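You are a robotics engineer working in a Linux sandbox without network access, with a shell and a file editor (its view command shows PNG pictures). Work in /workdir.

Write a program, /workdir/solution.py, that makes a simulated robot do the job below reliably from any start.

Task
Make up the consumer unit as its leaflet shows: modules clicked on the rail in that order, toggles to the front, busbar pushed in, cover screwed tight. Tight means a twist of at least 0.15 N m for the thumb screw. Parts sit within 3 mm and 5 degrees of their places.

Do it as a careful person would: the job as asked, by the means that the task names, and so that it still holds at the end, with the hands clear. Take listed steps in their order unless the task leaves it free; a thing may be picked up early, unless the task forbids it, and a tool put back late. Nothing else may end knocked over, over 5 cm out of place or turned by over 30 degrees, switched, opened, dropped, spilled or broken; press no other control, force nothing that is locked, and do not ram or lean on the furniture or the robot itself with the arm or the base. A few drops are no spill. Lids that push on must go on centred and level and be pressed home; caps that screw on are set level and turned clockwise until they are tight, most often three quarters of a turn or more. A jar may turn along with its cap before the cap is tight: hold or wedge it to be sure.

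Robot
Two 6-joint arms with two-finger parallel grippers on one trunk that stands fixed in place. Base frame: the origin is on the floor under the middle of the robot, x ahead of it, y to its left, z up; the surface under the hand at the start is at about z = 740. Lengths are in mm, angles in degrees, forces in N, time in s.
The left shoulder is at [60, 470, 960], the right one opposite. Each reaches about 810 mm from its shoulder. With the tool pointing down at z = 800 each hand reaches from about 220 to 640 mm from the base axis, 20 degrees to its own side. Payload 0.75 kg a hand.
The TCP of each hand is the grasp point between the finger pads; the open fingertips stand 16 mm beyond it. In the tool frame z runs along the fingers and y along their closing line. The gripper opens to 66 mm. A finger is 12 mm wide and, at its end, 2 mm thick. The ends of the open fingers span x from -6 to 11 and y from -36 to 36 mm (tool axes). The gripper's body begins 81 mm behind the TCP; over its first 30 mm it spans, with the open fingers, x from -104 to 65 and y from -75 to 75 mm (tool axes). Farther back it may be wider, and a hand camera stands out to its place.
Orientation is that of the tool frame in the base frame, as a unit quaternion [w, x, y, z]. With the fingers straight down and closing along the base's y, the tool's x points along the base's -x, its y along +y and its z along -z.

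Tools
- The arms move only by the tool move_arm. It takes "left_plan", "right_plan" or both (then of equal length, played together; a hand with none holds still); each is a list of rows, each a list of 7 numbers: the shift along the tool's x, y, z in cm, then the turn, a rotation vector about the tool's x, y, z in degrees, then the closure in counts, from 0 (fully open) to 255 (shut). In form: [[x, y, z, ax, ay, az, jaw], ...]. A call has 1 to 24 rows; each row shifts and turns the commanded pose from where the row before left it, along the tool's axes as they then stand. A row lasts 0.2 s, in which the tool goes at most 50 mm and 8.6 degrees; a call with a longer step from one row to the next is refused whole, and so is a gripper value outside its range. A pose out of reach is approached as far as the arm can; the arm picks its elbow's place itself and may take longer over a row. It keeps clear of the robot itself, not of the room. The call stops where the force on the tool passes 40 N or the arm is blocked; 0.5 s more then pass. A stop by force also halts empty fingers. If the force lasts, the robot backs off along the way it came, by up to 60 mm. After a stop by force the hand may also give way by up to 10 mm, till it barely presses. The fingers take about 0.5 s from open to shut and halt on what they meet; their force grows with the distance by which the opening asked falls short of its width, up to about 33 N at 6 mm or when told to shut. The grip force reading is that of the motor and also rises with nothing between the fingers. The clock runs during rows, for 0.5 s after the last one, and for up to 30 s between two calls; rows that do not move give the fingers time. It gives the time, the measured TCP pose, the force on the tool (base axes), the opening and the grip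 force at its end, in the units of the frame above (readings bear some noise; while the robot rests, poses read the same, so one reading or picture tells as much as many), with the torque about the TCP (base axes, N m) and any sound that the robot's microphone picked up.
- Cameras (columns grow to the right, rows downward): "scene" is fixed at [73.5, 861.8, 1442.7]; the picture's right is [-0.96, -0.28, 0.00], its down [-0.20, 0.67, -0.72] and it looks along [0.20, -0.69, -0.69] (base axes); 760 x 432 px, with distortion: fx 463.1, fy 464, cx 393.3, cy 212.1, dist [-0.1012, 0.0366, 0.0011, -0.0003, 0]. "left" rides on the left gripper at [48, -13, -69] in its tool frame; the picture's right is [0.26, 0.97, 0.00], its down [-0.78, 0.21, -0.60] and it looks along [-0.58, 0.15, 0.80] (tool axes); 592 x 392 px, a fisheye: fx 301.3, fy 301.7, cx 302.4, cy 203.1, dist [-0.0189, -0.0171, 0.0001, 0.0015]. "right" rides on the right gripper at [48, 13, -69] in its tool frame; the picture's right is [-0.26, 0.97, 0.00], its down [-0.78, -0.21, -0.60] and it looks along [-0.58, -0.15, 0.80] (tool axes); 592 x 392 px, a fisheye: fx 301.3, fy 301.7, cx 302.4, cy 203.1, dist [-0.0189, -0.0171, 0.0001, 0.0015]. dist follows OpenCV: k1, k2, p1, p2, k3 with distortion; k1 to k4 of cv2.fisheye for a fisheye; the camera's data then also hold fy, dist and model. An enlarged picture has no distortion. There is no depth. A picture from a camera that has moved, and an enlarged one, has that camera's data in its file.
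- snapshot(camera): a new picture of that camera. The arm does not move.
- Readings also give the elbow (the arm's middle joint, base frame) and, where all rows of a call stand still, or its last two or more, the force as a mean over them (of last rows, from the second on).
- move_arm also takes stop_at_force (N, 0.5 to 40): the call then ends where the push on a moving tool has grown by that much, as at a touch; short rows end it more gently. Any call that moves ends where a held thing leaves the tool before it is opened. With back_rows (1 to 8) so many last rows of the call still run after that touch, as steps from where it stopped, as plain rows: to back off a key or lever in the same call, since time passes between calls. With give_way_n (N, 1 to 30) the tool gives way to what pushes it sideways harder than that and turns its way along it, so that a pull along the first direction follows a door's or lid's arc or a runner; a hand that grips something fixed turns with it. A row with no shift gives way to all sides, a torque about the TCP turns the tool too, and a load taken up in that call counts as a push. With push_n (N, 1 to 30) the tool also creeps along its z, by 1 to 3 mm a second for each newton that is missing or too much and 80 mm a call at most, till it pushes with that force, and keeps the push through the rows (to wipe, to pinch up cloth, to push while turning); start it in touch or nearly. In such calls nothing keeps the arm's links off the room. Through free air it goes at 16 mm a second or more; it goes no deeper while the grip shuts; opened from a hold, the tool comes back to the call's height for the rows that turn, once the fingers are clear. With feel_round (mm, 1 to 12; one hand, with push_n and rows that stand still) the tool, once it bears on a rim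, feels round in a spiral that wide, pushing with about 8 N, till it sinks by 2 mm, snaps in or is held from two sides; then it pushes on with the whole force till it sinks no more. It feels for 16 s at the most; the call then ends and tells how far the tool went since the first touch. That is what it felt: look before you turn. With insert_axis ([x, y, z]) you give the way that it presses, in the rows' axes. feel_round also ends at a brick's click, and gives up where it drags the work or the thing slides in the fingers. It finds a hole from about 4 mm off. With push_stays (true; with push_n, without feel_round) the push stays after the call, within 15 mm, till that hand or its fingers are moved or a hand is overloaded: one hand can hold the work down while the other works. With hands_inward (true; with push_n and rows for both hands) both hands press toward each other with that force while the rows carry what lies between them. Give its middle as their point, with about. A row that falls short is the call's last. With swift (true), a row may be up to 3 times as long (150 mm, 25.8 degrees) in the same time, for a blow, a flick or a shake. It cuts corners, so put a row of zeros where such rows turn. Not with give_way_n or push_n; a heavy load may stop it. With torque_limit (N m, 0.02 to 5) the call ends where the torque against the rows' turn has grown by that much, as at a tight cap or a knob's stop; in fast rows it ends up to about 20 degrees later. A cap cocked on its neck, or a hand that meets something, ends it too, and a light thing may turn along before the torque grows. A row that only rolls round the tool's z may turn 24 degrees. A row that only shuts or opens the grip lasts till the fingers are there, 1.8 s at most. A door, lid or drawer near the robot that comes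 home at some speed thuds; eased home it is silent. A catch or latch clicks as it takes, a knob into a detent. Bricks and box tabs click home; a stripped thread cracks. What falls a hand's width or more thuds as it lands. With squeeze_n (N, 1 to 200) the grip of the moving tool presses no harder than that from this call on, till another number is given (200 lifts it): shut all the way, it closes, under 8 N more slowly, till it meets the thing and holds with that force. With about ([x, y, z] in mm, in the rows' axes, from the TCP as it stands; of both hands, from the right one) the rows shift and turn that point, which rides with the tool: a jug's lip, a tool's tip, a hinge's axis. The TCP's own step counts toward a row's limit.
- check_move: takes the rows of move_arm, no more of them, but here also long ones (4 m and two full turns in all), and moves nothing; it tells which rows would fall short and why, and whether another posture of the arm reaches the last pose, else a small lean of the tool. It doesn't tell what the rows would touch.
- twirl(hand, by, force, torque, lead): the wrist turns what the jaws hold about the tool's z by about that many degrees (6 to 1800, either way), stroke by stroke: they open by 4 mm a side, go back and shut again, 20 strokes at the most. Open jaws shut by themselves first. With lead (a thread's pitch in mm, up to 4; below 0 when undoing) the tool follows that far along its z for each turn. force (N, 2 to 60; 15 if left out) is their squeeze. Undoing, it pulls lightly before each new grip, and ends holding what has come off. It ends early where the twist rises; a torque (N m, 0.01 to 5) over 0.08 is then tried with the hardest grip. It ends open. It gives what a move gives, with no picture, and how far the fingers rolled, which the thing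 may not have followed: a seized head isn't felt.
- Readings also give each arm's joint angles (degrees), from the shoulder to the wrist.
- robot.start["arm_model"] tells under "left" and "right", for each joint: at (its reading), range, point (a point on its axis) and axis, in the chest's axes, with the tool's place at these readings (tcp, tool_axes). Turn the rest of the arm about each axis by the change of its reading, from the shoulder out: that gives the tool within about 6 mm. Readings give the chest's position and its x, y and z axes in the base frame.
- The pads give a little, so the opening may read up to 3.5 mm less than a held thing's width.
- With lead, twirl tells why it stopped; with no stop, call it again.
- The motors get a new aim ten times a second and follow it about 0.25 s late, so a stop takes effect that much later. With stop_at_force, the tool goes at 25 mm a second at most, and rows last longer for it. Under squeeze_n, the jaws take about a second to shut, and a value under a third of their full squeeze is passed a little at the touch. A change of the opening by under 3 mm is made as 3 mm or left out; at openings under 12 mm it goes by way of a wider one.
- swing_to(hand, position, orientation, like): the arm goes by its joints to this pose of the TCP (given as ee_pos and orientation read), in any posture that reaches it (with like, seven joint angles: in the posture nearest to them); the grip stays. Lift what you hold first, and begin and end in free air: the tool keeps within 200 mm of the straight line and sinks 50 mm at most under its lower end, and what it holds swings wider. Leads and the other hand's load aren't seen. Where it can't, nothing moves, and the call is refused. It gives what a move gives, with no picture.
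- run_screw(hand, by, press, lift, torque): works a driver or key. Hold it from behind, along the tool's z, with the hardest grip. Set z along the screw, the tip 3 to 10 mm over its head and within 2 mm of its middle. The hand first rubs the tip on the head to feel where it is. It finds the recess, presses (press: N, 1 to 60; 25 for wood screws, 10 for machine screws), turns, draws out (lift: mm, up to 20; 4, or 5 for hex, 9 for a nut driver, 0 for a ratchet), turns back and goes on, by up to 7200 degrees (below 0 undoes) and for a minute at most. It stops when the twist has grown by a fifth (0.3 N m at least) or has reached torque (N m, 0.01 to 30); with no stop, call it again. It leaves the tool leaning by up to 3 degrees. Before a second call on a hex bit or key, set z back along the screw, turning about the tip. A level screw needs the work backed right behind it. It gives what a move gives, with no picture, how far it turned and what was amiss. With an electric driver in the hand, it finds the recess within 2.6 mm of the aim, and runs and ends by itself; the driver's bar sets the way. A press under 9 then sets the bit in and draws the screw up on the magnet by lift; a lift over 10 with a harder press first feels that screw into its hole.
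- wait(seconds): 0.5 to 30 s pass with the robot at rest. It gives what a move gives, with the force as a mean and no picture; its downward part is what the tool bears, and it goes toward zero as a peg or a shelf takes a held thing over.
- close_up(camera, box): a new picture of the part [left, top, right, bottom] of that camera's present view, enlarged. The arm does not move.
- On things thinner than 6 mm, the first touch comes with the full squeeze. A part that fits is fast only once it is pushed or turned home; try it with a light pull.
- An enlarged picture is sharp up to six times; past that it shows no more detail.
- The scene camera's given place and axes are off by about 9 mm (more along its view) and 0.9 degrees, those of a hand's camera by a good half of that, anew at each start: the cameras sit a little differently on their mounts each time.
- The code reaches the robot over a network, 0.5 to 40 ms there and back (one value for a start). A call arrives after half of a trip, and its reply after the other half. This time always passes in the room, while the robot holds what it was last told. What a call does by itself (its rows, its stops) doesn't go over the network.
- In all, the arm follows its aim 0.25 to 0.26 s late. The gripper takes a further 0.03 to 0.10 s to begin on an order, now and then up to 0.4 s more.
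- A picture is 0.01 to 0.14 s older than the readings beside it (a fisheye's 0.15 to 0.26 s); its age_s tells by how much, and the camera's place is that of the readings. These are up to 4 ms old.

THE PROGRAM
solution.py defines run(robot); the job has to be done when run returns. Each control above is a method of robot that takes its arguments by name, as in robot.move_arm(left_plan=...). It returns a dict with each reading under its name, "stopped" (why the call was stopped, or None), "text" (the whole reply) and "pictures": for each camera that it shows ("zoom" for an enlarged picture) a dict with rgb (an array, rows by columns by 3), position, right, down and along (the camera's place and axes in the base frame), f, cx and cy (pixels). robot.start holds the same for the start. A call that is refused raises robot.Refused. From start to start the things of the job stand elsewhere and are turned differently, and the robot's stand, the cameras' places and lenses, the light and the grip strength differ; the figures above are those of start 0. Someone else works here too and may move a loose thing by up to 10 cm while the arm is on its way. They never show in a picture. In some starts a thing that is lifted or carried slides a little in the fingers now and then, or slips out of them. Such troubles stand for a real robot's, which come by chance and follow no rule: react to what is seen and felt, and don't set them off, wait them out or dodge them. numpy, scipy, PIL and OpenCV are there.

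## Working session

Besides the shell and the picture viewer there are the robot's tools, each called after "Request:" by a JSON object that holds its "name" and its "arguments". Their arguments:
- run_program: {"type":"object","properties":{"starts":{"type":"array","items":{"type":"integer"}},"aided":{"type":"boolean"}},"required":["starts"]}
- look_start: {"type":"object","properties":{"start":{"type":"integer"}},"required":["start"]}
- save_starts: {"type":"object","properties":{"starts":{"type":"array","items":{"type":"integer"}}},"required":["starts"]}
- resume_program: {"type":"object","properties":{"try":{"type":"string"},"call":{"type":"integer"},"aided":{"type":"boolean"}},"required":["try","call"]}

Start 0 reads:
t: 0.0
left_ee_pos: [327.7, 135.0, 1057.6]
left_orientation: [-0.004, 0.0, 1.0, 0.005]
left_wrist_force: [1.0, -0.7, -0.1]
left_ft_torque: [-0.06, 0.01, 0.0]
left_grip_width: 65.9
left_grip_force: 0.1
left_joint angles: [51.4, 14.4, 0.0, 71.5, 0.1, 94.9, 51.3]
left_elbow: [143.1, 366.8, 1236.0]
right_ee_pos: [281.0, -70.4, 1042.1]
right_orientation: [-0.004, -0.001, 1.0, -0.006]
right_wrist_force: [0.5, -0.1, -0.5]
right_ft_torque: [0.01, -0.03, -0.04]
right_grip_width: 65.9
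right_grip_force: 0.0
right_joint angles: [61.0, 20.3, 0.0, 65.7, 0.0, 94.8, 60.9]
right_elbow: [137.0, -330.1, 1221.0]
chest position: [0.0, -0.0, 959.9]
chest axes: [[1.0, 0.0, 0.0], [0.0, 1.0, 0.0], [0.0, 0.0, 1.0]]
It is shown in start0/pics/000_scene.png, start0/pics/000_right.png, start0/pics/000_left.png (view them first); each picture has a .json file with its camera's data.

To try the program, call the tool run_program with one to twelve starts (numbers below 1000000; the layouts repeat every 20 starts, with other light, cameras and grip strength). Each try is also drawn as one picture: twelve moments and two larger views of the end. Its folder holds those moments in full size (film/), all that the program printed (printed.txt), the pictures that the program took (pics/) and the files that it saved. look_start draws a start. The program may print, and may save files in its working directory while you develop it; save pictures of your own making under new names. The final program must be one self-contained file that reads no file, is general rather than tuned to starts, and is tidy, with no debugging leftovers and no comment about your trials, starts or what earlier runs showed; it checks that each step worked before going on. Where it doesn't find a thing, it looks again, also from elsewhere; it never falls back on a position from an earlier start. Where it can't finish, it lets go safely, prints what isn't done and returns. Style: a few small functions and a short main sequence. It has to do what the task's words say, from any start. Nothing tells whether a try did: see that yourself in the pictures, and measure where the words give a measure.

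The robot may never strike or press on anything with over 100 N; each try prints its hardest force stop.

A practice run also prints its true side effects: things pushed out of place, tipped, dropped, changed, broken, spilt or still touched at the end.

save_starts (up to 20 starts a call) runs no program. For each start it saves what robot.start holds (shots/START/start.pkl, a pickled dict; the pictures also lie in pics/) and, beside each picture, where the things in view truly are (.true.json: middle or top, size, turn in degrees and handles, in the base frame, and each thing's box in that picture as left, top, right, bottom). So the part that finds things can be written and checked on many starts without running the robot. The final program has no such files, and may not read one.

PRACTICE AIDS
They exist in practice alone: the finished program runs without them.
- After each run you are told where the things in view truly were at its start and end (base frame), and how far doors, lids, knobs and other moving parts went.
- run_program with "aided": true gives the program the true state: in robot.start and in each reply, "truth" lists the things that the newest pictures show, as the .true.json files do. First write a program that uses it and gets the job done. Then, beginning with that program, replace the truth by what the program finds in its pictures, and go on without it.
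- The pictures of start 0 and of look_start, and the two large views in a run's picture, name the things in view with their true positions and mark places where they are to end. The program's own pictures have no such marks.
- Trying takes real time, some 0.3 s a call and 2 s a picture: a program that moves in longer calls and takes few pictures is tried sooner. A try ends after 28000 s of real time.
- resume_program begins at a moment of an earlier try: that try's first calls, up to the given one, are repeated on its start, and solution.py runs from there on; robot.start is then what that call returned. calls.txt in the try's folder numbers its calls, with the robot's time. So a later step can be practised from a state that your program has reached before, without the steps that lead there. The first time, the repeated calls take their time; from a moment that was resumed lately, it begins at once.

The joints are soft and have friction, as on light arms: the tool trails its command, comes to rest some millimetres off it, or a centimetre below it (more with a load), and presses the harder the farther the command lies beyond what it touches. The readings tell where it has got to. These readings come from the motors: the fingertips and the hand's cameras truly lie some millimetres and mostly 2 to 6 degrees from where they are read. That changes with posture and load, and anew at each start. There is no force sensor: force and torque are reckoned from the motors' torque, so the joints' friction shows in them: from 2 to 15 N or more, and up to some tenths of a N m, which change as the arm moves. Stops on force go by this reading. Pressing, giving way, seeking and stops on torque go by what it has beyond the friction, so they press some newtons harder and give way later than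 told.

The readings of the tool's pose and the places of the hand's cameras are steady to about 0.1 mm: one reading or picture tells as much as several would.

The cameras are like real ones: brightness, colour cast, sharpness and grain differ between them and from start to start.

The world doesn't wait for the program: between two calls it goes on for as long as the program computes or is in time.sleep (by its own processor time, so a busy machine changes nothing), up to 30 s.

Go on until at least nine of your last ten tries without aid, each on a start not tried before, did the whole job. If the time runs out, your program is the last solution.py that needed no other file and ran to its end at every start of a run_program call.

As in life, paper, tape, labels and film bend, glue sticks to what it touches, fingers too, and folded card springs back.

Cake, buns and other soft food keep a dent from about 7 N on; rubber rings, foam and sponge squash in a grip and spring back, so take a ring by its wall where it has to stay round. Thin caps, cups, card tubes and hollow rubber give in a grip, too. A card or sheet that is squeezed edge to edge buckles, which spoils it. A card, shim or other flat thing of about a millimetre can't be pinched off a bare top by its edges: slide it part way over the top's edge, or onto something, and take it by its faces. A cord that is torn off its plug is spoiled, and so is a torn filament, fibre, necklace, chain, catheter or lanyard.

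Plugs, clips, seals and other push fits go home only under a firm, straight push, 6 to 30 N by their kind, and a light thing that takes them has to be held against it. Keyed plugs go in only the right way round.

```bash
cd /workdir; ls -laR . | head -60; cat start0/pics/*.json; nproc; free -g; python3 -c "import cv2, numpy, scipy; print(cv2.__version__, numpy.__version__, scipy.__version__)"
```

```text
.:
total 16
drwxr-xr-x  4 agent agent 4096 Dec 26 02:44 .
drwxr-xr-x 22 root  root  4096 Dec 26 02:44 ..
drwxr-xr-x  2 agent agent 4096 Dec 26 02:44 pics
drwxr-xr-x  3 agent agent 4096 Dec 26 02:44 start0

./pics:
total 8
drwxr-xr-x 2 agent agent 4096 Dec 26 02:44 .
drwxr-xr-x 4 agent agent 4096 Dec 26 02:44 ..

./start0:
total 12
drwxr-xr-x 3 agent agent 4096 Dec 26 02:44 .
drwxr-xr-x 4 agent agent 4096 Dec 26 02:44 ..
drwxr-xr-x 2 agent agent 4096 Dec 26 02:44 pics

./start0/pics:
total 1164
drwxr-xr-x 2 agent agent   4096 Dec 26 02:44 .
drwxr-xr-x 3 agent agent   4096 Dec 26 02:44 ..
-rw-r--r-- 1 agent agent    273 Jan  1  1970 000_left.json
-rw-r--r-- 1 agent agent 345108 Jan  1  1970 000_left.png
-rw-r--r-- 1 agent agent    273 Jan  1  1970 000_right.json
-rw-r--r-- 1 agent agent 327868 Jan  1  1970 000_right.png
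-rw-r--r-- 1 agent agent    275 Jan  1  1970 000_scene.json
-rw-r--r-- 1 agent agent 489241 Jan  1  1970 000_scene.png
{"position": [279.9, 121.6, 1126.1], "right": [-0.2556, 0.9667, 0.0112], "down": [0.7812, 0.1997, 0.5915], "along": [0.5695, 0.1599, -0.8062], "f": 301.3, "cx": 302.4, "cy": 203.1, "fy": 301.7, "dist": [-0.0189, -0.0171, 0.0001, 0.0015], "model": "fisheye", "age_s": 0.232}{"position": [233.3, -56.5, 1111.6], "right": [0.2557, 0.9666, -0.0145], "down": [0.78, -0.1974, 0.5939], "along": [0.5712, -0.1631, -0.8044], "f": 301.3, "cx": 302.4, "cy": 203.1, "fy": 301.7, "dist": [-0.0189, -0.0171, 0.0001, 0.0015], "model": "fisheye", "age_s": 0.218}{"position": [73.5, 861.8, 1442.7], "right": [-0.9595, -0.2817, 0.0], "down": [-0.1954, 0.6656, -0.7203], "along": [0.2029, -0.6911, -0.6937], "f": 463.1, "cx": 393.3, "cy": 212.1, "fy": 464.0, "dist": [-0.1012, 0.0366, 0.0011, -0.0003, 0], "model": "radial", "age_s": 0.097}2
               total        used        free      shared  buff/cache   available
Mem:               3           0           3           0           0           3
Swap:              0           0           0
4.12.0 2.3.5 1.16.1
```

View /workdir/start0/pics/000_scene.png

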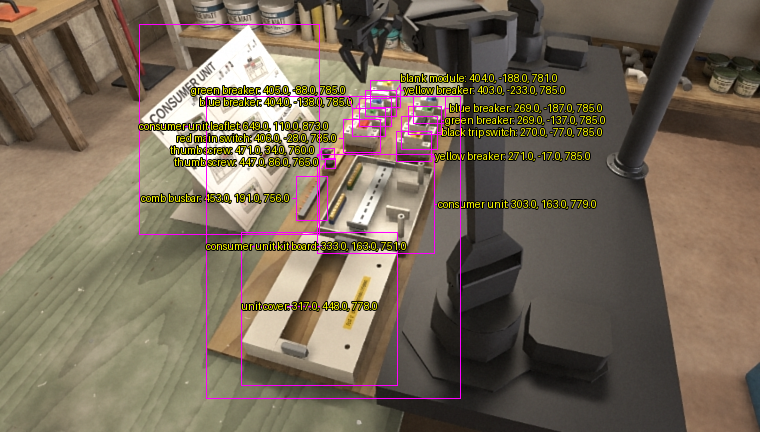

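View /workdir/start0/pics/000_right.png

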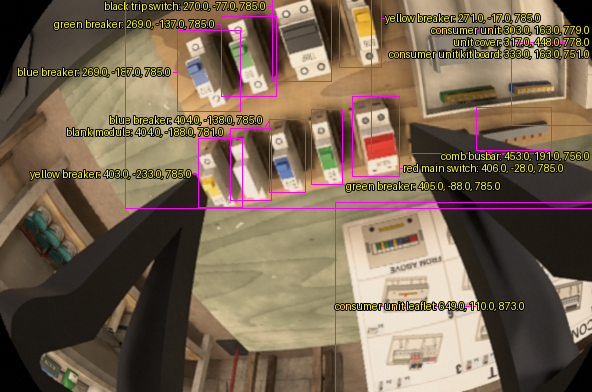

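View /workdir/start0/pics/000_left.png

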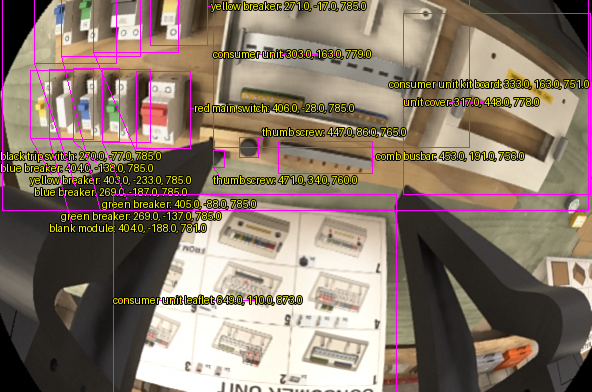

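Request:
{"name": "save_starts", "arguments": {"starts": [0,1,2,3,4,5,6,7,8,9,10,11,12,13,14,15,16,17,18,19]}}

```text
shots/0: start.pkl, pics/000_scene.true.json, pics/000_right.true.json, pics/000_left.true.json
shots/1: start.pkl, pics/000_scene.true.json, pics/000_right.true.json, pics/000_left.true.json
shots/2: start.pkl, pics/000_scene.true.json, pics/000_right.true.json, pics/000_left.true.json
shots/3: start.pkl, pics/000_scene.true.json, pics/000_right.true.json, pics/000_left.true.json
shots/4: start.pkl, pics/000_scene.true.json, pics/000_right.true.json, pics/000_left.true.json
shots/5: start.pkl, pics/000_scene.true.json, pics/000_right.true.json, pics/000_left.true.json
shots/6: start.pkl, pics/000_scene.true.json, pics/000_right.true.json, pics/000_left.true.json
shots/7: start.pkl, pics/000_scene.true.json, pics/000_right.true.json, pics/000_left.true.json
shots/8: start.pkl, pics/000_scene.true.json, pics/000_right.true.json, pics/000_left.true.json
shots/9: start.pkl, pics/000_scene.true.json, pics/000_right.true.json, pics/000_left.true.json
shots/10: start.pkl, pics/000_scene.true.json, pics/000_right.true.json, pics/000_left.true.json
shots/11: start.pkl, pics/000_scene.true.json, pics/000_right.true.json, pics/000_left.true.json
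shots/12: start.pkl, pics/000_scene.true.json, pics/000_right.true.json, pics/000_left.true.json
shots/13: start.pkl, pics/000_scene.true.json, pics/000_right.true.json, pics/000_left.true.json
shots/14: start.pkl, pics/000_scene.true.json, pics/000_right.true.json, pics/000_left.true.json
shots/15: start.pkl, pics/000_scene.true.json, pics/000_right.true.json, pics/000_left.true.json
shots/16: start.pkl, pics/000_scene.true.json, pics/000_right.true.json, pics/000_left.true.json
shots/17: start.pkl, pics/000_scene.true.json, pics/000_right.true.json, pics/000_left.true.json
shots/18: start.pkl, pics/000_scene.true.json, pics/000_right.true.json, pics/000_left.true.json
shots/19: start.pkl, pics/000_scene.true.json, pics/000_right.true.json, pics/000_left.true.json
```

```bash
cd /workdir; ls -la shots/0 shots/0/pics; cat shots/0/pics/000_scene.true.json; python3 -c "
import pickle
d=pickle.load(open('shots/0/start.pkl','rb'))
for k,v in d.items():
    if k=='pictures':
        for c,p in v.items(): print(c,{a:(b.shape if a=='rgb' else b) for a,b in p.items()})
    else: print(k,v)
"
```

```text
shots/0:
total 2340
drwxr-xr-x  3 agent agent    4096 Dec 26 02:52 .
drwxr-xr-x 22 agent agent    4096 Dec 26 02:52 ..
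drwxr-xr-x  2 agent agent    4096 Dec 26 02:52 pics
-rw-r--r--  1 agent agent 2382320 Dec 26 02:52 start.pkl

shots/0/pics:
total 1132
drwxr-xr-x 2 agent agent   4096 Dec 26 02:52 .
drwxr-xr-x 3 agent agent   4096 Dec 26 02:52 ..
-rw-r--r-- 1 agent agent    273 Jan  1  1970 000_left.json
-rw-r--r-- 1 agent agent 324801 Jan  1  1970 000_left.png
-rw-r--r-- 1 agent agent   2789 Jan  1  1970 000_left.true.json
-rw-r--r-- 1 agent agent    273 Jan  1  1970 000_right.json
-rw-r--r-- 1 agent agent 311408 Jan  1  1970 000_right.png
-rw-r--r-- 1 agent agent   2745 Jan  1  1970 000_right.true.json
-rw-r--r-- 1 agent agent    275 Jan  1  1970 000_scene.json
-rw-r--r-- 1 agent agent 482458 Jan  1  1970 000_scene.png
-rw-r--r-- 1 agent agent   2803 Jan  1  1970 000_scene.true.json
{"time_s": 0.0, "things": [{"name": "consumer unit", "centre": [303.0, 163.0, 779.0], "size": [250.0, 190.0, 60.0], "yaw": -91.0, "tilt": 0, "foot_top_z": [749.0, 809.0], "box": [317, 154, 434, 253]}, {"name": "comb busbar", "centre": [453.0, 191.0, 756.0], "size": [130.0, 24.0, 14.0], "yaw": -91.0, "tilt": 0, "foot_top_z": [749.0, 763.0], "box": [296, 176, 327, 220]}, {"name": "unit cover", "centre": [317.0, 448.0, 778.0], "size": [250.0, 190.0, 58.0], "yaw": -91.0, "tilt": 0, "foot_top_z": [749.0, 806.0], "box": [241, 232, 397, 385]}, {"name": "red main switch", "centre": [406.0, -28.0, 785.0], "size": [35.0, 82.0, 73.0], "yaw": -91.0, "tilt": 0, "foot_top_z": [749.0, 821.0], "box": [343, 119, 380, 152]}, {"name": "black trip switch", "centre": [270.0, -77.0, 785.0], "size": [35.0, 82.0, 73.0], "yaw": -91.0, "tilt": 0, "foot_top_z": [749.0, 821.0], "box": [401, 116, 437, 149]}, {"name": "blue breaker", "centre": [404.0, -138.0, 785.0], "size": [17.0, 82.0, 73.0], "yaw": -91.0, "tilt": 0, "foot_top_z": [749.0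, 821.0], "box": [359, 98, 391, 126]}, {"name": "yellow breaker", "centre": [403.0, -233.0, 785.0], "size": [17.0, 82.0, 73.0], "yaw": -91.0, "tilt": 0, "foot_top_z": [749.0, 821.0], "box": [370, 80, 400, 107]}, {"name": "blue breaker", "centre": [269.0, -187.0, 785.0], "size": [17.0, 82.0, 73.0], "yaw": -91.0, "tilt": 0, "foot_top_z": [749.0, 821.0], "box": [413, 96, 445, 123]}, {"name": "green breaker", "centre": [405.0, -88.0, 785.0], "size": [17.0, 82.0, 73.0], "yaw": -91.0, "tilt": 0, "foot_top_z": [749.0, 821.0], "box": [352, 108, 385, 136]}, {"name": "yellow breaker", "centre": [271.0, -17.0, 785.0], "size": [17.0, 82.0, 73.0], "yaw": -91.0, "tilt": 0, "foot_top_z": [749.0, 821.0], "box": [396, 131, 431, 161]}, {"name": "green breaker", "centre": [269.0, -137.0, 785.0], "size": [17.0, 82.0, 73.0], "yaw": -91.0, "tilt": 0, "foot_top_z": [749.0, 821.0], "box": [408, 106, 441, 134]}, {"name": "blank module", "centre": [404.0, -188.0, 781.0], "size": [17.0, 82.0, 64.0], "yaw": -91.0, "tilt": 0, "foot_top_z": [749.0, 812.0], "box": [365, 90, 396, 116]}, {"name": "thumb screw", "centre": [447.0, 86.0, 765.0], "size": [23.0, 23.0, 28.0], "yaw": -91.0, "tilt": 0, "foot_top_z": [751.0, 779.0], "box": [325, 158, 335, 168]}, {"name": "thumb screw", "centre": [471.0, 34.0, 760.0], "size": [23.0, 23.0, 28.0], "yaw": -124.0, "tilt": 90, "foot_top_z": [749.0, 772.0], "box": [321, 148, 334, 159]}, {"name": "consumer unit kit board", "centre": [333.0, 163.0, 751.0], "size": [840.0, 300.0, 23.0], "yaw": -91.0, "tilt": 0, "foot_top_z": [740.0, 763.0], "box": [206, 96, 460, 398]}, {"name": "consumer unit leaflet", "centre": [649.0, 110.0, 873.0], "size": [420.0, 193.0, 265.0], "yaw": -89.0, "tilt": 0, "foot_top_z": [740.0, 1005.0], "box": [139, 24, 319, 234]}]}stopped None
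text t: 0.0
left_ee_pos: [327.7, 135.0, 1057.6]
left_orientation: [-0.004, 0.0, 1.0, 0.005]
left_wrist_force: [1.0, -0.7, -0.1]
left_ft_torque: [-0.06, 0.01, 0.0]
left_grip_width: 65.9
left_grip_force: 0.1
left_joint angles: [51.4, 14.4, 0.0, 71.5, 0.1, 94.9, 51.3]
left_elbow: [143.1, 366.8, 1236.0]
right_ee_pos: [281.0, -70.4, 1042.1]
right_orientation: [-0.004, -0.001, 1.0, -0.006]
right_wrist_force: [0.5, -0.1, -0.5]
right_ft_torque: [0.01, -0.03, -0.04]
right_grip_width: 65.9
right_grip_force: 0.0
right_joint angles: [61.0, 20.3, 0.0, 65.7, 0.0, 94.8, 60.9]
right_elbow: [137.0, -330.1, 1221.0]
chest position: [0.0, -0.0, 959.9]
chest axes: [[1.0, 0.0, 0.0], [0.0, 1.0, 0.0], [0.0, 0.0, 1.0]]
t 0.0
left_ee_pos [327.7, 135.0, 1057.6]
left_orientation [-0.004, 0.0, 1.0, 0.005]
left_wrist_force [1.0, -0.7, -0.1]
left_ft_torque [-0.06, 0.01, 0.0]
left_grip_width 65.9
left_grip_force 0.1
left_joint angles [51.4, 14.4, 0.0, 71.5, 0.1, 94.9, 51.3]
left_elbow [143.1, 366.8, 1236.0]
right_ee_pos [281.0, -70.4, 1042.1]
right_orientation [-0.004, -0.001, 1.0, -0.006]
right_wrist_force [0.5, -0.1, -0.5]
right_ft_torque [0.01, -0.03, -0.04]
right_grip_width 65.9
right_grip_force 0.0
right_joint angles [61.0, 20.3, 0.0, 65.7, 0.0, 94.8, 60.9]
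right_elbow [137.0, -330.1, 1221.0]
chest position [0.0, -0.0, 959.9]
chest axes [[1.0, 0.0, 0.0], [0.0, 1.0, 0.0], [0.0, 0.0, 1.0]]
scene {'position': array([  73.5,  861.8, 1442.7]), 'right': array([-0.9595, -0.2817,  0.    ]), 'down': array([-0.1954,  0.6656, -0.7203]), 'along': array([ 0.2029, -0.6911, -0.6937]), 'f': 463.1, 'cx': 393.3, 'cy': 212.1, 'fy': 464.0, 'dist': array([-0.1012,  0.0366,  0.0011, -0.0003,  0.    ]), 'model': 'radial', 'age_s': 0.097, 'rgb': (432, 760, 3)}
right {'position': array([ 233.3,  -56.5, 1111.6]), 'right': array([ 0.2557,  0.9666, -0.0145]), 'down': array([ 0.78  , -0.1974,  0.5939]), 'along': array([ 0.5712, -0.1631, -0.8044]), 'f': 301.3, 'cx': 302.4, 'cy': 203.1, 'fy': 301.7, 'dist': array([-0.0189, -0.0171,  0.0001,  0.0015]), 'model': 'fisheye', 'age_s': 0.218, 'rgb': (392, 592, 3)}
left {'position': array([ 279.9,  121.6, 1126.1]), 'right': array([-0.2556,  0.9667,  0.0112]), 'down': array([0.7812, 0.1997, 0.5915]), 'along': array([ 0.5695,  0.1599, -0.8062]), 'f': 301.3, 'cx': 302.4, 'cy': 203.1, 'fy': 301.7, 'dist': array([-0.0189, -0.0171,  0.0001,  0.0015]), 'model': 'fisheye', 'age_s': 0.232, 'rgb': (392, 592, 3)}
arm_model {'left': {'at': [51.36, 14.41, 0.0, 71.47, 0.08, 94.92, 51.32], 'range': [[-175.0, 175.0], [-104.0, 70.0], [0.0, 0.0], [2.0, 178.0], [-175.0, 175.0], [-105.0, 126.0], [-175.0, 175.0]], 'point': [[60.0, 470.0, -48.0], [60.0, 470.0, 0.0], [60.0, 470.0, 0.0], [142.6, 366.6, 275.7], [267.2, 210.8, 290.1], [329.5, 132.9, 297.3], [328.5, 134.0, 192.5]], 'axis': [[0.0, 0.0, -1.0], [0.7811, 0.6244, 0.0], [0.0, 0.0, 0.0], [0.7811, 0.6244, 0.0], [-0.6228, 0.7791, -0.0718], [0.7811, 0.6244, -0.0013], [0.0098, -0.0101, 0.9999]], 'slides': [False, False, False, False, False, False, False], 'tcp': [327.6, 134.9, 97.5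], 'tool_axes': [[-1.0, 0.0, 0.009], [0.0001, 0.9999, 0.0101], [-0.009, 0.0101, -0.9999]]}, 'right': {'at': [61.04, 20.3, 0.0, 65.66, 0.03, 94.84, 60.95], 'range': [[-175.0, 175.0], [-104.0, 70.0], [0.0, 0.0], [2.0, 178.0], [-175.0, 175.0], [-105.0, 126.0], [-175.0, 175.0]], 'point': [[60.0, -470.0, -48.1], [60.0, -470.0, 0.0], [60.0, -470.0, 0.0], [137.4, -330.1, 260.7], [234.0, -155.5, 274.8], [282.3, -68.2, 281.8], [281.6, -69.5, 177.1]], 'axis': [[0.0, 0.0, 1.0], [-0.875, 0.4841, 0.0], [0.0, 0.0, 0.0], [-0.875, 0.4841, 0.0], [0.483, 0.8728, 0.0703], [-0.875, 0.4841, 0.0005], [-0.0073, -0.0121, -0.9999]], 'slides': [False, False, False, False, False, False, False], 'tcp': [280.9, -70.6, 82.1], 'tool_axes': [[-1.0, -0.0009, 0.0065], [-0.001, 0.9999, -0.0121], [-0.0065, -0.0121, -0.9999]]}}
```

```bash
cd /workdir; mkdir -p tmp; python3 -c "
import cv2,numpy as np
for j in range(2):
    ims=[cv2.resize(cv2.imread(f'shots/{i}/pics/000_scene.png'),None,fx=0.66,fy=0.66,interpolation=cv2.INTER_AREA) for i in range(j*12,min(20,j*12+12))]
    while len(ims)<12: ims.append(ims[0]*0)
    cv2.imwrite(f'tmp/m{j}.png',np.vstack([np.hstack(ims[r*3:r*3+3]) for r in range(4)]))
"
```

```text
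(no output)
```

View /workdir/tmp/m0.png

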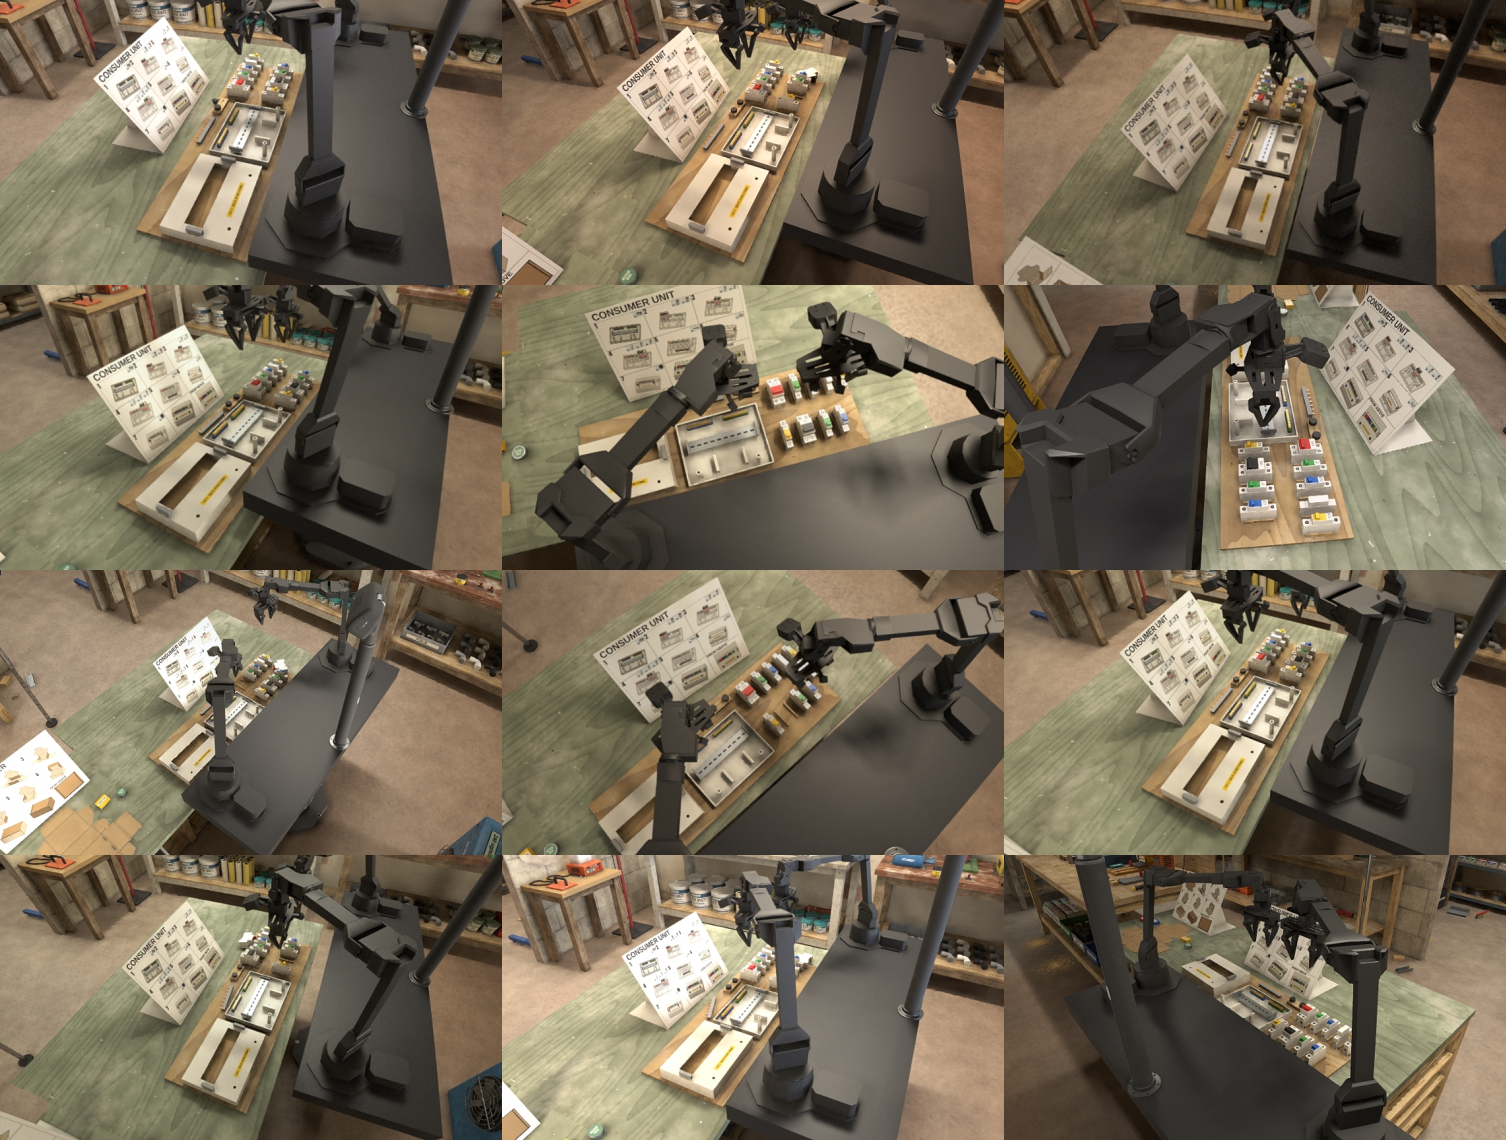

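View /workdir/tmp/m1.png

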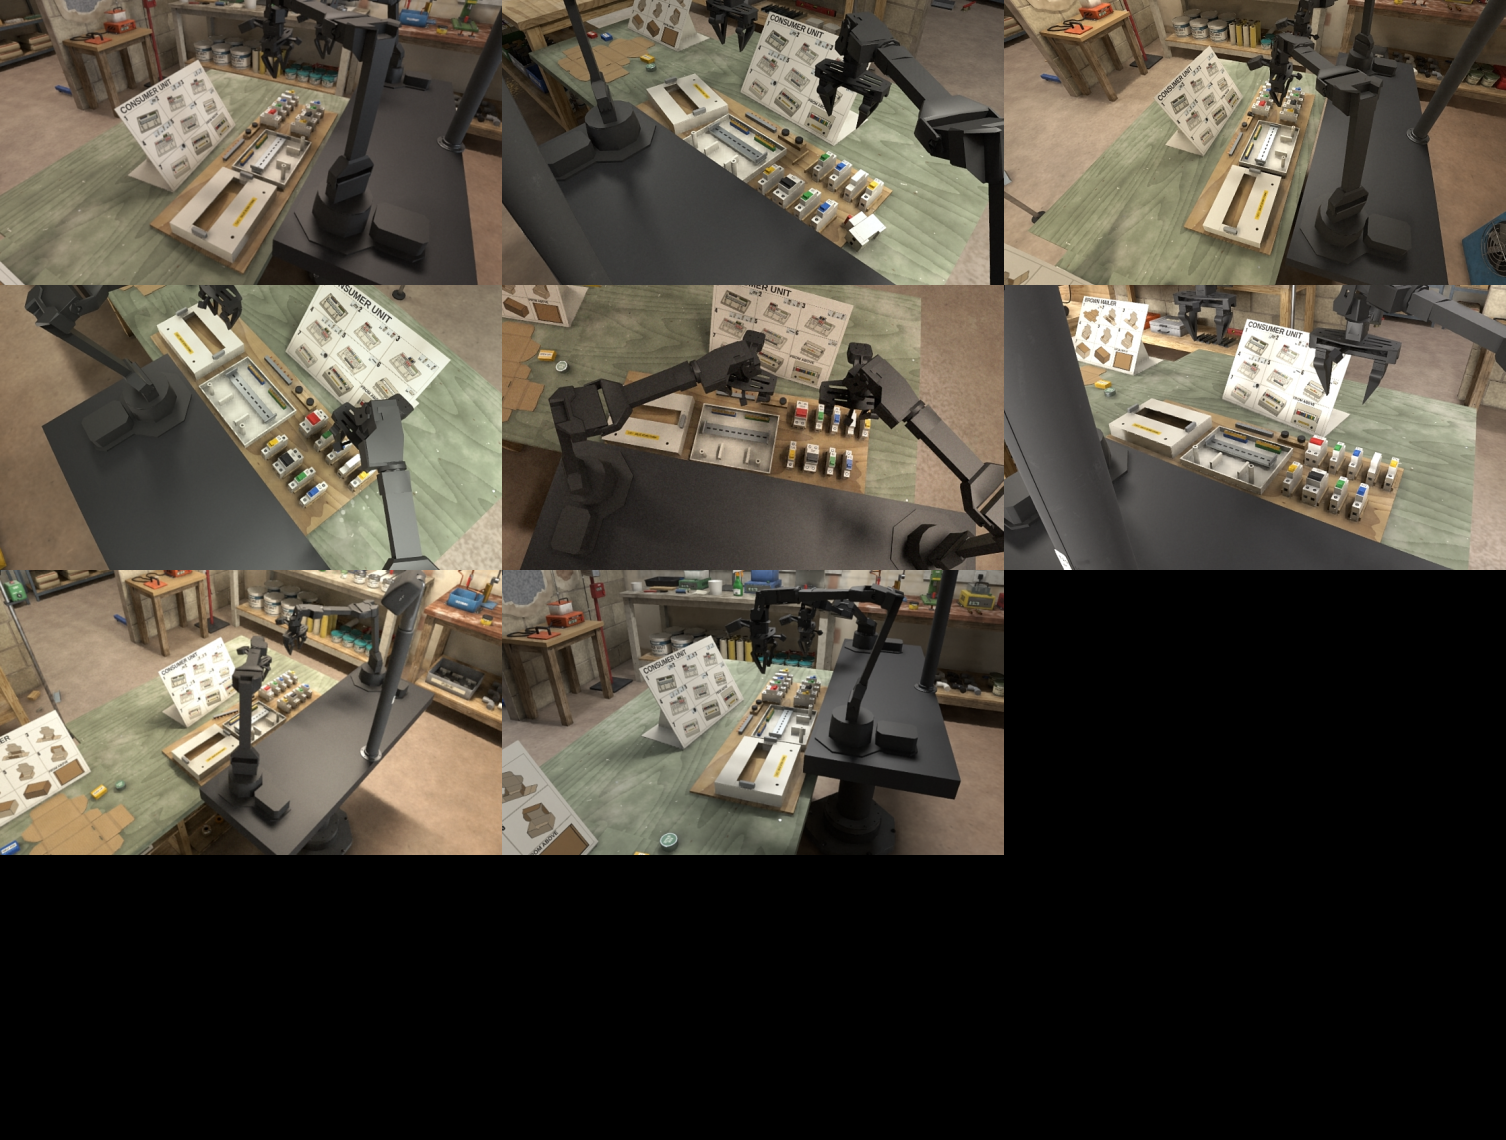

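```bash
cd /workdir; python3 -c "
import json,pickle
for i in range(20):
    t=json.load(open(f'shots/{i}/pics/000_scene.true.json'))['things']
    d=pickle.load(open(f'shots/{i}/start.pkl','rb'))
    print('---',i,d['left_ee_pos'],d['right_ee_pos'],d['chest position'],d['pictures']['scene']['position'] if 'pictures' in d else d['scene']['position'])
    print('; '.join(f\"{x['name'].replace('consumer unit','cu').replace(' breaker','').replace(' switch','')} {x['centre'][0]:.0f},{x['centre'][1]:.0f},{x['centre'][2]:.0f} y{x['yaw']:.0f}\"+(f\" t{x['tilt']}\" if x['tilt'] else '')+(f\" s{x['size'][0]:.0f}\" if 'bus' in x['name'] or 'board' in x['name'] else '') for x in t))
"
```

```text
--- 0 [327.7, 135.0, 1057.6] [281.0, -70.4, 1042.1] [0.0, -0.0, 959.9] [  73.5  861.8 1442.7]
cu 303,163,779 y-91; comb busbar 453,191,756 y-91 s130; unit cover 317,448,778 y-91; red main 406,-28,785 y-91; black trip 270,-77,785 y-91; blue 404,-138,785 y-91; yellow 403,-233,785 y-91; blue 269,-187,785 y-91; green 405,-88,785 y-91; yellow 271,-17,785 y-91; green 269,-137,785 y-91; blank module 404,-188,781 y-91; thumb screw 447,86,765 y-91; thumb screw 471,34,760 y-124 t90; cu kit board 333,163,751 y-91 s840; cu leaflet 649,110,873 y-89
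--- 1 [398.3, 321.8, 1071.6] [352.3, -32.6, 961.9] [0.1, -0.0, 960.0] [  92.   940.7 1453.5]
cu 361,275,779 y-90; comb busbar 521,336,756 y-90 s130; unit cover 372,560,778 y-90; red main 465,85,785 y-90; black trip 311,-134,767 y-114 t90; blue 465,-25,785 y-90; yellow 464,-120,785 y-90; blue 329,-75,785 y-90; green 465,25,785 y-90; yellow 330,95,785 y-90; green 330,-25,785 y-90; blank module 464,-75,781 y-90; thumb screw 505,199,765 y-90; thumb screw 505,146,765 y-90; cu kit board 391,275,751 y-90 s840; cu leaflet 675,270,873 y-85
--- 2 [312.3, 167.6, 1093.4] [336.1, -110.4, 1018.0] [0.0, 0.0, 959.9] [ 126.6 1041.5 1803.1]
cu 336,180,779 y-89; comb busbar 486,211,756 y-89 s130; unit cover 343,465,778 y-89; red main 443,-9,785 y-89; black trip 309,-61,785 y-89; blue 444,-119,785 y-89; yellow 445,-214,785 y-89; blue 310,-171,785 y-89; green 444,-69,785 y-89; yellow 308,-1,785 y-89; green 309,-121,785 y-89; blank module 445,-169,781 y-89; thumb screw 482,106,765 y-89; thumb screw 482,53,765 y-89; cu kit board 366,180,751 y-89 s840
--- 3 [323.7, 325.9, 1071.8] [353.5, -1.2, 961.9] [0.1, -0.1, 959.8] [ -88.8  993.3 1400.2]
cu 333,316,779 y-90; comb busbar 463,350,756 y-90 s130; unit cover 322,604,778 y-90; red main 420,129,785 y-90; black trip 285,79,785 y-90; blue 420,19,785 y-90; yellow 421,-76,785 y-90; blue 285,-31,785 y-90; green 420,69,785 y-90; yellow 285,139,785 y-90; green 285,19,785 y-90; blank module 420,-31,781 y-90; thumb screw 459,245,765 y-90; thumb screw 459,192,765 y-90; cu kit board 344,319,751 y-90 s840; cu leaflet 622,383,873 y-89
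--- 4 [323.9, 143.3, 1031.4] [277.5, -83.9, 1086.6] [0.0, 0.0, 959.9] [   6.1  134.4 1781.7]
cu 298,173,779 y-88; comb busbar 447,207,756 y-88 s130; unit cover 299,458,778 y-88; red main 409,-14,785 y-88; black trip 275,-68,785 y-88; blue 412,-124,785 y-88; yellow 415,-219,785 y-88; blue 279,-178,785 y-88; green 411,-74,785 y-88; yellow 274,-8,785 y-88; green 277,-128,785 y-88; blank module 414,-174,781 y-88; thumb screw 445,102,765 y-88; thumb screw 447,49,765 y-88; cu kit board 328,174,751 y-88 s840; cu leaflet 620,227,873 y-86
--- 5 [359.6, 214.2, 1065.8] [339.1, -101.0, 1023.4] [-0.1, 0.0, 960.0] [ 321.3 -571.9 1457.1]
cu 347,166,779 y-89; comb busbar 497,198,756 y-89 s130; unit cover 353,451,778 y-89; red main 455,-23,785 y-89; black trip 320,-75,785 y-89; blue 456,-133,785 y-89; yellow 457,-228,785 y-89; blue 322,-185,785 y-89; green 455,-83,785 y-89; yellow 319,-15,785 y-89; green 321,-135,785 y-89; blank module 457,-183,781 y-89; thumb screw 493,93,765 y-89; thumb screw 494,40,765 y-89; cu kit board 377,166,751 y-89 s840; cu leaflet 696,204,873 y-79
--- 6 [345.6, 74.5, 962.6] [401.3, -275.3, 1065.5] [-0.2, -0.1, 960.0] [-458.4  926.7 2158.5]
cu 298,120,779 y-90; comb busbar 448,150,756 y-90 s130; unit cover 308,405,778 y-90; red main 317,-286,767 y-65 t90; black trip 268,-120,785 y-90; blue 403,-180,785 y-90; yellow 403,-275,785 y-90; blue 268,-230,785 y-90; green 403,-130,785 y-90; yellow 268,-60,785 y-90; green 268,-180,785 y-90; blank module 403,-230,781 y-90; thumb screw 443,45,765 y-90; thumb screw 443,-8,765 y-90; cu kit board 328,120,751 y-90 s840; cu leaflet 640,36,873 y-84
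--- 7 [400.4, 203.4, 989.7] [326.8, -136.8, 1001.8] [0.0, -0.1, 960.0] [ 145.5  218.3 1812.8]
cu 349,153,779 y-88; comb busbar 498,187,756 y-88 s130; unit cover 351,438,778 y-88; red main 459,-34,785 y-88; black trip 384,-261,767 y-78 t90; blue 463,-144,785 y-88; yellow 465,-239,785 y-88; blue 329,-198,785 y-88; green 461,-94,785 y-88; yellow 324,-28,785 y-88; green 328,-148,785 y-88; blank module 464,-194,781 y-88; thumb screw 496,82,765 y-88; thumb screw 498,29,765 y-88; cu kit board 379,154,751 y-88 s840; cu leaflet 689,56,873 y-94
--- 8 [381.3, 329.3, 1064.5] [350.3, -47.6, 962.6] [-0.1, 0.0, 960.1] [  43.9  916.5 1479.2]
cu 345,295,779 y-90; comb busbar 495,325,756 y-90 s130; unit cover 355,580,778 y-90; red main 451,105,785 y-90; black trip 316,55,785 y-90; blue 451,-5,785 y-90; yellow 451,-100,785 y-90; blue 316,-55,785 y-90; green 451,45,785 y-90; yellow 316,115,785 y-90; green 316,-5,785 y-90; blank module 451,-55,781 y-90; thumb screw 490,220,765 y-90; thumb screw 490,167,765 y-90; cu kit board 375,295,751 y-90 s840; cu leaflet 679,276,873 y-82
--- 9 [341.5, 242.0, 1064.0] [345.4, -78.3, 1024.1] [-0.0, 0.1, 959.8] [ 194.4  874.3 1570.2]
cu 398,268,779 y-92; comb busbar 529,301,756 y-83 s130; unit cover 419,553,778 y-92; red main 569,-60,766 y-2 t75; black trip 513,73,785 y-92; blue 491,-36,785 y-92; yellow 487,-131,785 y-92; blue 354,-80,785 y-92; green 493,14,785 y-92; yellow 361,89,785 y-92; green 356,-30,785 y-92; blank module 489,-86,781 y-92; thumb screw 540,188,765 y-92; thumb screw 538,135,765 y-92; cu kit board 428,267,751 y-92 s840
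--- 10 [334.1, 118.6, 1049.8] [327.2, -134.1, 1023.1] [0.0, -0.0, 959.9] [-154.7 1066.1 1592. ]
cu 334,139,779 y-90; comb busbar 484,194,756 y-68 s130; unit cover 346,424,778 y-90; red main 438,-52,785 y-90; black trip 286,-273,767 y-102 t90; blue 438,-162,785 y-90; yellow 437,-257,785 y-90; blue 303,-211,785 y-90; green 438,-112,785 y-90; yellow 303,-41,785 y-90; green 303,-161,785 y-90; blank module 438,-212,781 y-90; thumb screw 479,63,765 y-90; thumb screw 479,10,765 y-90; cu kit board 364,139,751 y-90 s840; cu leaflet 655,140,873 y-92
--- 11 [326.2, 138.6, 1051.5] [272.6, -98.6, 1082.5] [0.1, -0.1, 960.0] [-399.7 -688.1 1529. ]
cu 304,169,779 y-90; comb busbar 441,221,756 y88 s130; unit cover 347,469,778 y-90; red main 408,-21,785 y-90; black trip 272,-70,785 y-90; blue 407,-131,785 y-90; yellow 407,-226,785 y-90; blue 272,-180,785 y-90; green 407,-81,785 y-90; yellow 273,-10,785 y-90; green 272,-130,785 y-90; blank module 407,-181,781 y-90; thumb screw 448,94,765 y-90; thumb screw 448,41,765 y-90; cu kit board 334,169,751 y-90 s840; cu leaflet 623,286,873 y-91
--- 12 [341.0, 241.8, 1077.3] [284.7, -56.5, 1048.3] [0.1, -0.0, 960.1] [  25.1  956.6 1376.2]
cu 339,244,779 y-90; comb busbar 489,273,756 y-90 s130; unit cover 351,529,778 y-90; red main 443,53,785 y-90; black trip 308,4,785 y-90; blue 443,-57,785 y-90; yellow 442,-152,785 y-90; blue 308,-106,785 y-90; green 443,-7,785 y-90; yellow 308,64,785 y-90; green 308,-56,785 y-90; blank module 443,-107,781 y-90; thumb screw 484,168,765 y-90; thumb screw 484,115,765 y-90; cu kit board 369,244,751 y-90 s840; cu leaflet 657,330,873 y-86
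--- 13 [384.6, 332.4, 1041.2] [349.9, -52.2, 1003.1] [-0.1, -0.2, 960.1] [-216.2 -330.9 1443.3]
cu 303,269,779 y-92; comb busbar 454,294,756 y-92 s130; unit cover 353,550,778 y76; red main 297,-160,765 y-92 t79; black trip 266,30,785 y-92; blue 399,-35,785 y-92; yellow 396,-130,785 y-92; blue 262,-80,785 y-92; green 400,15,785 y-92; yellow 267,90,785 y-92; green 264,-30,785 y-92; blank module 397,-85,781 y-92; thumb screw 446,189,765 y-92; thumb screw 444,136,765 y-92; cu kit board 333,268,751 y-92 s840; cu leaflet 628,268,873 y-93
--- 14 [321.1, 149.9, 1009.4] [324.2, -142.5, 1025.1] [-0.1, 0.1, 960.2] [ 164.6  815.5 1523.2]
cu 356,165,779 y-89; comb busbar 505,199,756 y-89 s130; unit cover 360,451,778 y-89; red main 465,-22,785 y-89; black trip 331,-75,785 y-89; blue 467,-132,785 y-89; yellow 469,-227,785 y-89; blue 333,-185,785 y-89; green 466,-82,785 y-89; yellow 330,-15,785 y-89; green 332,-135,785 y-89; blank module 468,-182,781 y-89; thumb screw 502,94,765 y-89; thumb screw 504,9,760 y170 t90; cu kit board 386,166,751 y-89 s840; cu leaflet 700,81,873 y-91
--- 15 [321.3, 479.4, 1003.6] [353.5, 6.9, 961.8] [-0.0, 0.1, 959.9] [  47.6  -96.7 1659.8]
cu 300,360,779 y-90; comb busbar 450,391,756 y-90 s130; unit cover 308,645,778 y-90; red main 406,171,785 y-90; black trip 272,120,785 y-90; blue 407,61,785 y-90; yellow 408,-34,785 y-90; blue 272,10,785 y-90; green 407,111,785 y-90; yellow 271,180,785 y-90; green 272,60,785 y-90; blank module 407,11,781 y-90; thumb screw 445,286,765 y-90; thumb screw 446,233,765 y-90; cu kit board 330,360,751 y-90 s840; cu leaflet 625,239,873 y-86
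--- 16 [342.3, 88.8, 987.8] [315.8, -160.8, 1047.7] [0.1, 0.1, 960.1] [   4.7  -11.1 1763.7]
cu 290,117,779 y-89; comb busbar 439,150,756 y-89 s130; unit cover 294,402,778 y-89; red main 398,-71,785 y-89; black trip 264,-124,785 y-89; blue 401,-181,785 y-89; yellow 403,-276,785 y-89; blue 267,-234,785 y-89; green 400,-131,785 y-89; yellow 263,-64,785 y-89; green 266,-184,785 y-89; blank module 402,-231,781 y-89; thumb screw 436,45,765 y-89; thumb screw 437,-8,765 y-89; cu kit board 320,117,751 y-89 s840; cu leaflet 637,57,873 y-98
--- 17 [374.4, 317.8, 1084.0] [281.2, -71.5, 1070.2] [0.0, -0.0, 960.1] [-290.4 -198.1 1347.4]
cu 360,234,779 y-90; comb busbar 510,264,756 y-90 s130; unit cover 369,519,778 y-90; red main 465,44,785 y-90; black trip 330,-6,785 y-90; blue 465,-66,785 y-90; yellow 466,-161,785 y-90; blue 331,-116,785 y-90; green 465,-16,785 y-90; yellow 330,54,785 y-90; green 330,-66,785 y-90; blank module 466,-116,781 y-90; thumb screw 505,159,765 y-90; thumb screw 505,106,765 y-90; cu kit board 390,234,751 y-90 s840; cu leaflet 706,257,873 y-100
--- 18 [331.4, 125.1, 1004.5] [326.3, -137.7, 1061.8] [-0.1, -0.0, 960.2] [-564.6 1069.9 1933.2]
cu 337,132,779 y-91; comb busbar 486,185,756 y69 s130; unit cover 352,417,778 y-91; red main 440,-60,785 y-91; black trip 304,-108,785 y-91; blue 438,-170,785 y-91; yellow 437,-264,785 y-91; blue 302,-218,785 y-91; green 439,-120,785 y-91; yellow 305,-48,785 y-91; green 303,-168,785 y-91; blank module 437,-220,781 y-91; thumb screw 481,55,765 y-91; thumb screw 481,2,765 y-91; cu kit board 367,132,751 y-91 s840; cu leaflet 674,169,873 y-85
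--- 19 [335.0, 465.2, 1036.1] [284.2, 51.8, 961.1] [-0.1, -0.1, 960.1] [  40.8 1438.7 1417. ]
cu 292,330,779 y-90; comb busbar 442,360,756 y-90 s130; unit cover 301,615,778 y-90; red main 398,140,785 y-90; black trip 263,90,785 y-90; blue 399,30,785 y-90; yellow 399,-65,785 y-90; blue 264,-20,785 y-90; green 398,80,785 y-90; yellow 263,150,785 y-90; green 264,30,785 y-90; blank module 399,-20,781 y-90; thumb screw 438,255,765 y-90; thumb screw 438,202,765 y-90; cu kit board 322,330,751 y-90 s840; cu leaflet 650,337,873 y-99
```

```bash
cd /workdir; cat > solution.py <<'EOF'
import os, sys, time
def run(robot):
    print(os.getcwd(), os.listdir('.'), sys.version, os.cpu_count())
    print([m for m in dir(robot) if not m.startswith('_')])
    print(robot.start.keys())
    try:
        print(os.listdir('/workdir'))
    except Exception as e: print(e)
    r = robot.close_up(camera='left', box=[130,190,410,392])
    print(r['text']); print({k:v for k,v in r['pictures']['zoom'].items() if k!='rgb'}, r['pictures']['zoom']['rgb'].shape)
    r = robot.close_up(camera='scene', box=[135,20,325,240])
    r = robot.close_up(camera='scene', box=[290,70,450,260])
    r = robot.close_up(camera='scene', box=[200,220,420,400])
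    r = robot.move_arm(left_plan=[[0,0,0,0,-8,0,0]]*4)
    print(r['text']); print(r.keys(), r['pictures'].keys())
EOF
```

```text
(no output)
```

Request:
{"name": "run_program", "arguments": {"starts": [0], "aided": true}}

```text
start 0: the program ran to its end; ended at 1 s after 5 calls; force stops 0; side effects: none; picture: runs/002_start0/film.png
truly, at the start (base frame, mm): consumer unit middle [303.0, 163.0, 779.0], turned -91.0 degrees; comb busbar middle [453.0, 191.0, 756.0], turned -91.0 degrees; unit cover middle [317.0, 448.0, 778.0], turned -91.0 degrees; red main switch middle [406.0, -28.0, 785.0], turned -91.0 degrees; black trip switch middle [270.0, -77.0, 785.0], turned -91.0 degrees; blue breaker middle [404.0, -138.0, 785.0], turned -91.0 degrees; yellow breaker middle [403.0, -233.0, 785.0], turned -91.0 degrees; blue breaker middle [269.0, -187.0, 785.0], turned -91.0 degrees; green breaker middle [405.0, -88.0, 785.0], turned -91.0 degrees; yellow breaker middle [271.0, -17.0, 785.0], turned -91.0 degrees; green breaker middle [269.0, -137.0, 785.0], turned -91.0 degrees; blank module middle [404.0, -188.0, 781.0], turned -91.0 degrees; thumb screw middle [447.0, 86.0, 765.0], turned -91.0 degrees; thumb screw middle [471.0, 34.0, 760.0], turned -124.0 degrees; consumer unit kit board middle [333.0, 163.0, 751.0], turned -91.0 degrees; consumer unit leaflet middle [649.0, 110.0, 873.0], turned -89.0 degrees
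truly, at the end (base frame, mm): consumer unit middle [303.0, 163.0, 779.0], turned -91.0 degrees; comb busbar middle [453.0, 191.0, 756.0], turned -91.0 degrees; unit cover middle [317.0, 448.0, 778.0], turned -91.0 degrees; red main switch middle [406.0, -28.0, 785.0], turned -91.0 degrees; black trip switch middle [270.0, -77.0, 785.0], turned -91.0 degrees; blue breaker middle [404.0, -138.0, 785.0], turned -91.0 degrees; yellow breaker middle [403.0, -233.0, 785.0], turned -91.0 degrees; blue breaker middle [269.0, -187.0, 785.0], turned -91.0 degrees; green breaker middle [405.0, -88.0, 785.0], turned -91.0 degrees; yellow breaker middle [271.0, -17.0, 785.0], turned -91.0 degrees; green breaker middle [269.0, -137.0, 785.0], turned -91.0 degrees; blank module middle [404.0, -188.0, 781.0], turned -91.0 degrees; thumb screw middle [447.0, 86.0, 765.0], turned -91.0 degrees; thumb screw middle [471.0, 34.0, 760.0], turned -124.0 degrees; consumer unit kit board middle [333.0, 163.0, 751.0], turned -91.0 degrees; consumer unit leaflet middle [649.0, 110.0, 873.0], turned -89.0 degrees
/workdir/runs/002_start0 ['.link', 'solution.py', 'printed.txt', 'pics'] 3.13.15 (main, Aug  5 2026, 12:25:43) [GCC 15.3.0] 2
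['Refused', 'start']
dict_keys(['stopped', 'text', 't', 'left_ee_pos', 'left_orientation', 'left_wrist_force', 'left_ft_torque', 'left_grip_width', 'left_grip_force', 'left_joint angles', 'left_elbow', 'right_ee_pos', 'right_orientation', 'right_wrist_force', 'right_ft_torque', 'right_grip_width', 'right_grip_force', 'right_joint angles', 'right_elbow', 'chest position', 'chest axes', 'truth', 'pictures', 'arm_model'])
['shots', 'solution.py', 'tmp', 'pics', 'start0', 'runs']
1.58 times; it has an f, cx and cy of its own
{'position': array([ 279.9,  121.6, 1126.1]), 'right': array([-0.2556,  0.9667,  0.0112]), 'down': array([0.7812, 0.1997, 0.5915]), 'along': array([ 0.5695,  0.1599, -0.8062]), 'f': 476.6, 'cx': 379.7, 'cy': 99.7, 'age_s': 0.248} (592, 592, 3)
t: 1.4
left_ee_pos: [328.2, 132.9, 1050.8]
left_orientation: [0.264, 0.002, 0.964, 0.014]
left_wrist_force: [7.4, -13.7, 4.2]
left_ft_torque: [0.21, 0.21, 0.15]
left_grip_width: 65.9
left_grip_force: 0.0
left_joint angles: [64.0, 4.4, 0.0, 91.7, -29.3, 73.3, 69.8]
left_elbow: [95.9, 396.0, 1254.0]
right_ee_pos: [281.0, -70.4, 1042.1]
right_orientation: [-0.004, -0.001, 1.0, -0.006]
right_wrist_force: [0.5, -0.1, -0.1]
right_ft_torque: [-0.03, 0.04, 0.01]
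right_grip_width: 65.9
right_grip_force: 0.0
right_joint angles: [61.0, 20.3, 0.0, 65.7, 0.0, 94.8, 60.9]
right_elbow: [137.0, -330.1, 1221.0]
left joints allow a turn about the tool's z of: [240.0, -100.0]
chest position: [0.0, -0.0, 959.9]
chest axes: [[1.0, 0.0, 0.0], [0.0, 1.0, 0.0], [0.0, 0.0, 1.0]]
dict_keys(['stopped', 'text', 't', 'left_ee_pos', 'left_orientation', 'left_wrist_force', 'left_ft_torque', 'left_grip_width', 'left_grip_force', 'left_joint angles', 'left_elbow', 'right_ee_pos', 'right_orientation', 'right_wrist_force', 'right_ft_torque', 'right_grip_width', 'right_grip_force', 'right_joint angles', 'right_elbow', "left joints allow a turn about the tool's z of", 'chest position', 'chest axes', 'truth', 'pictures']) dict_keys([])
```

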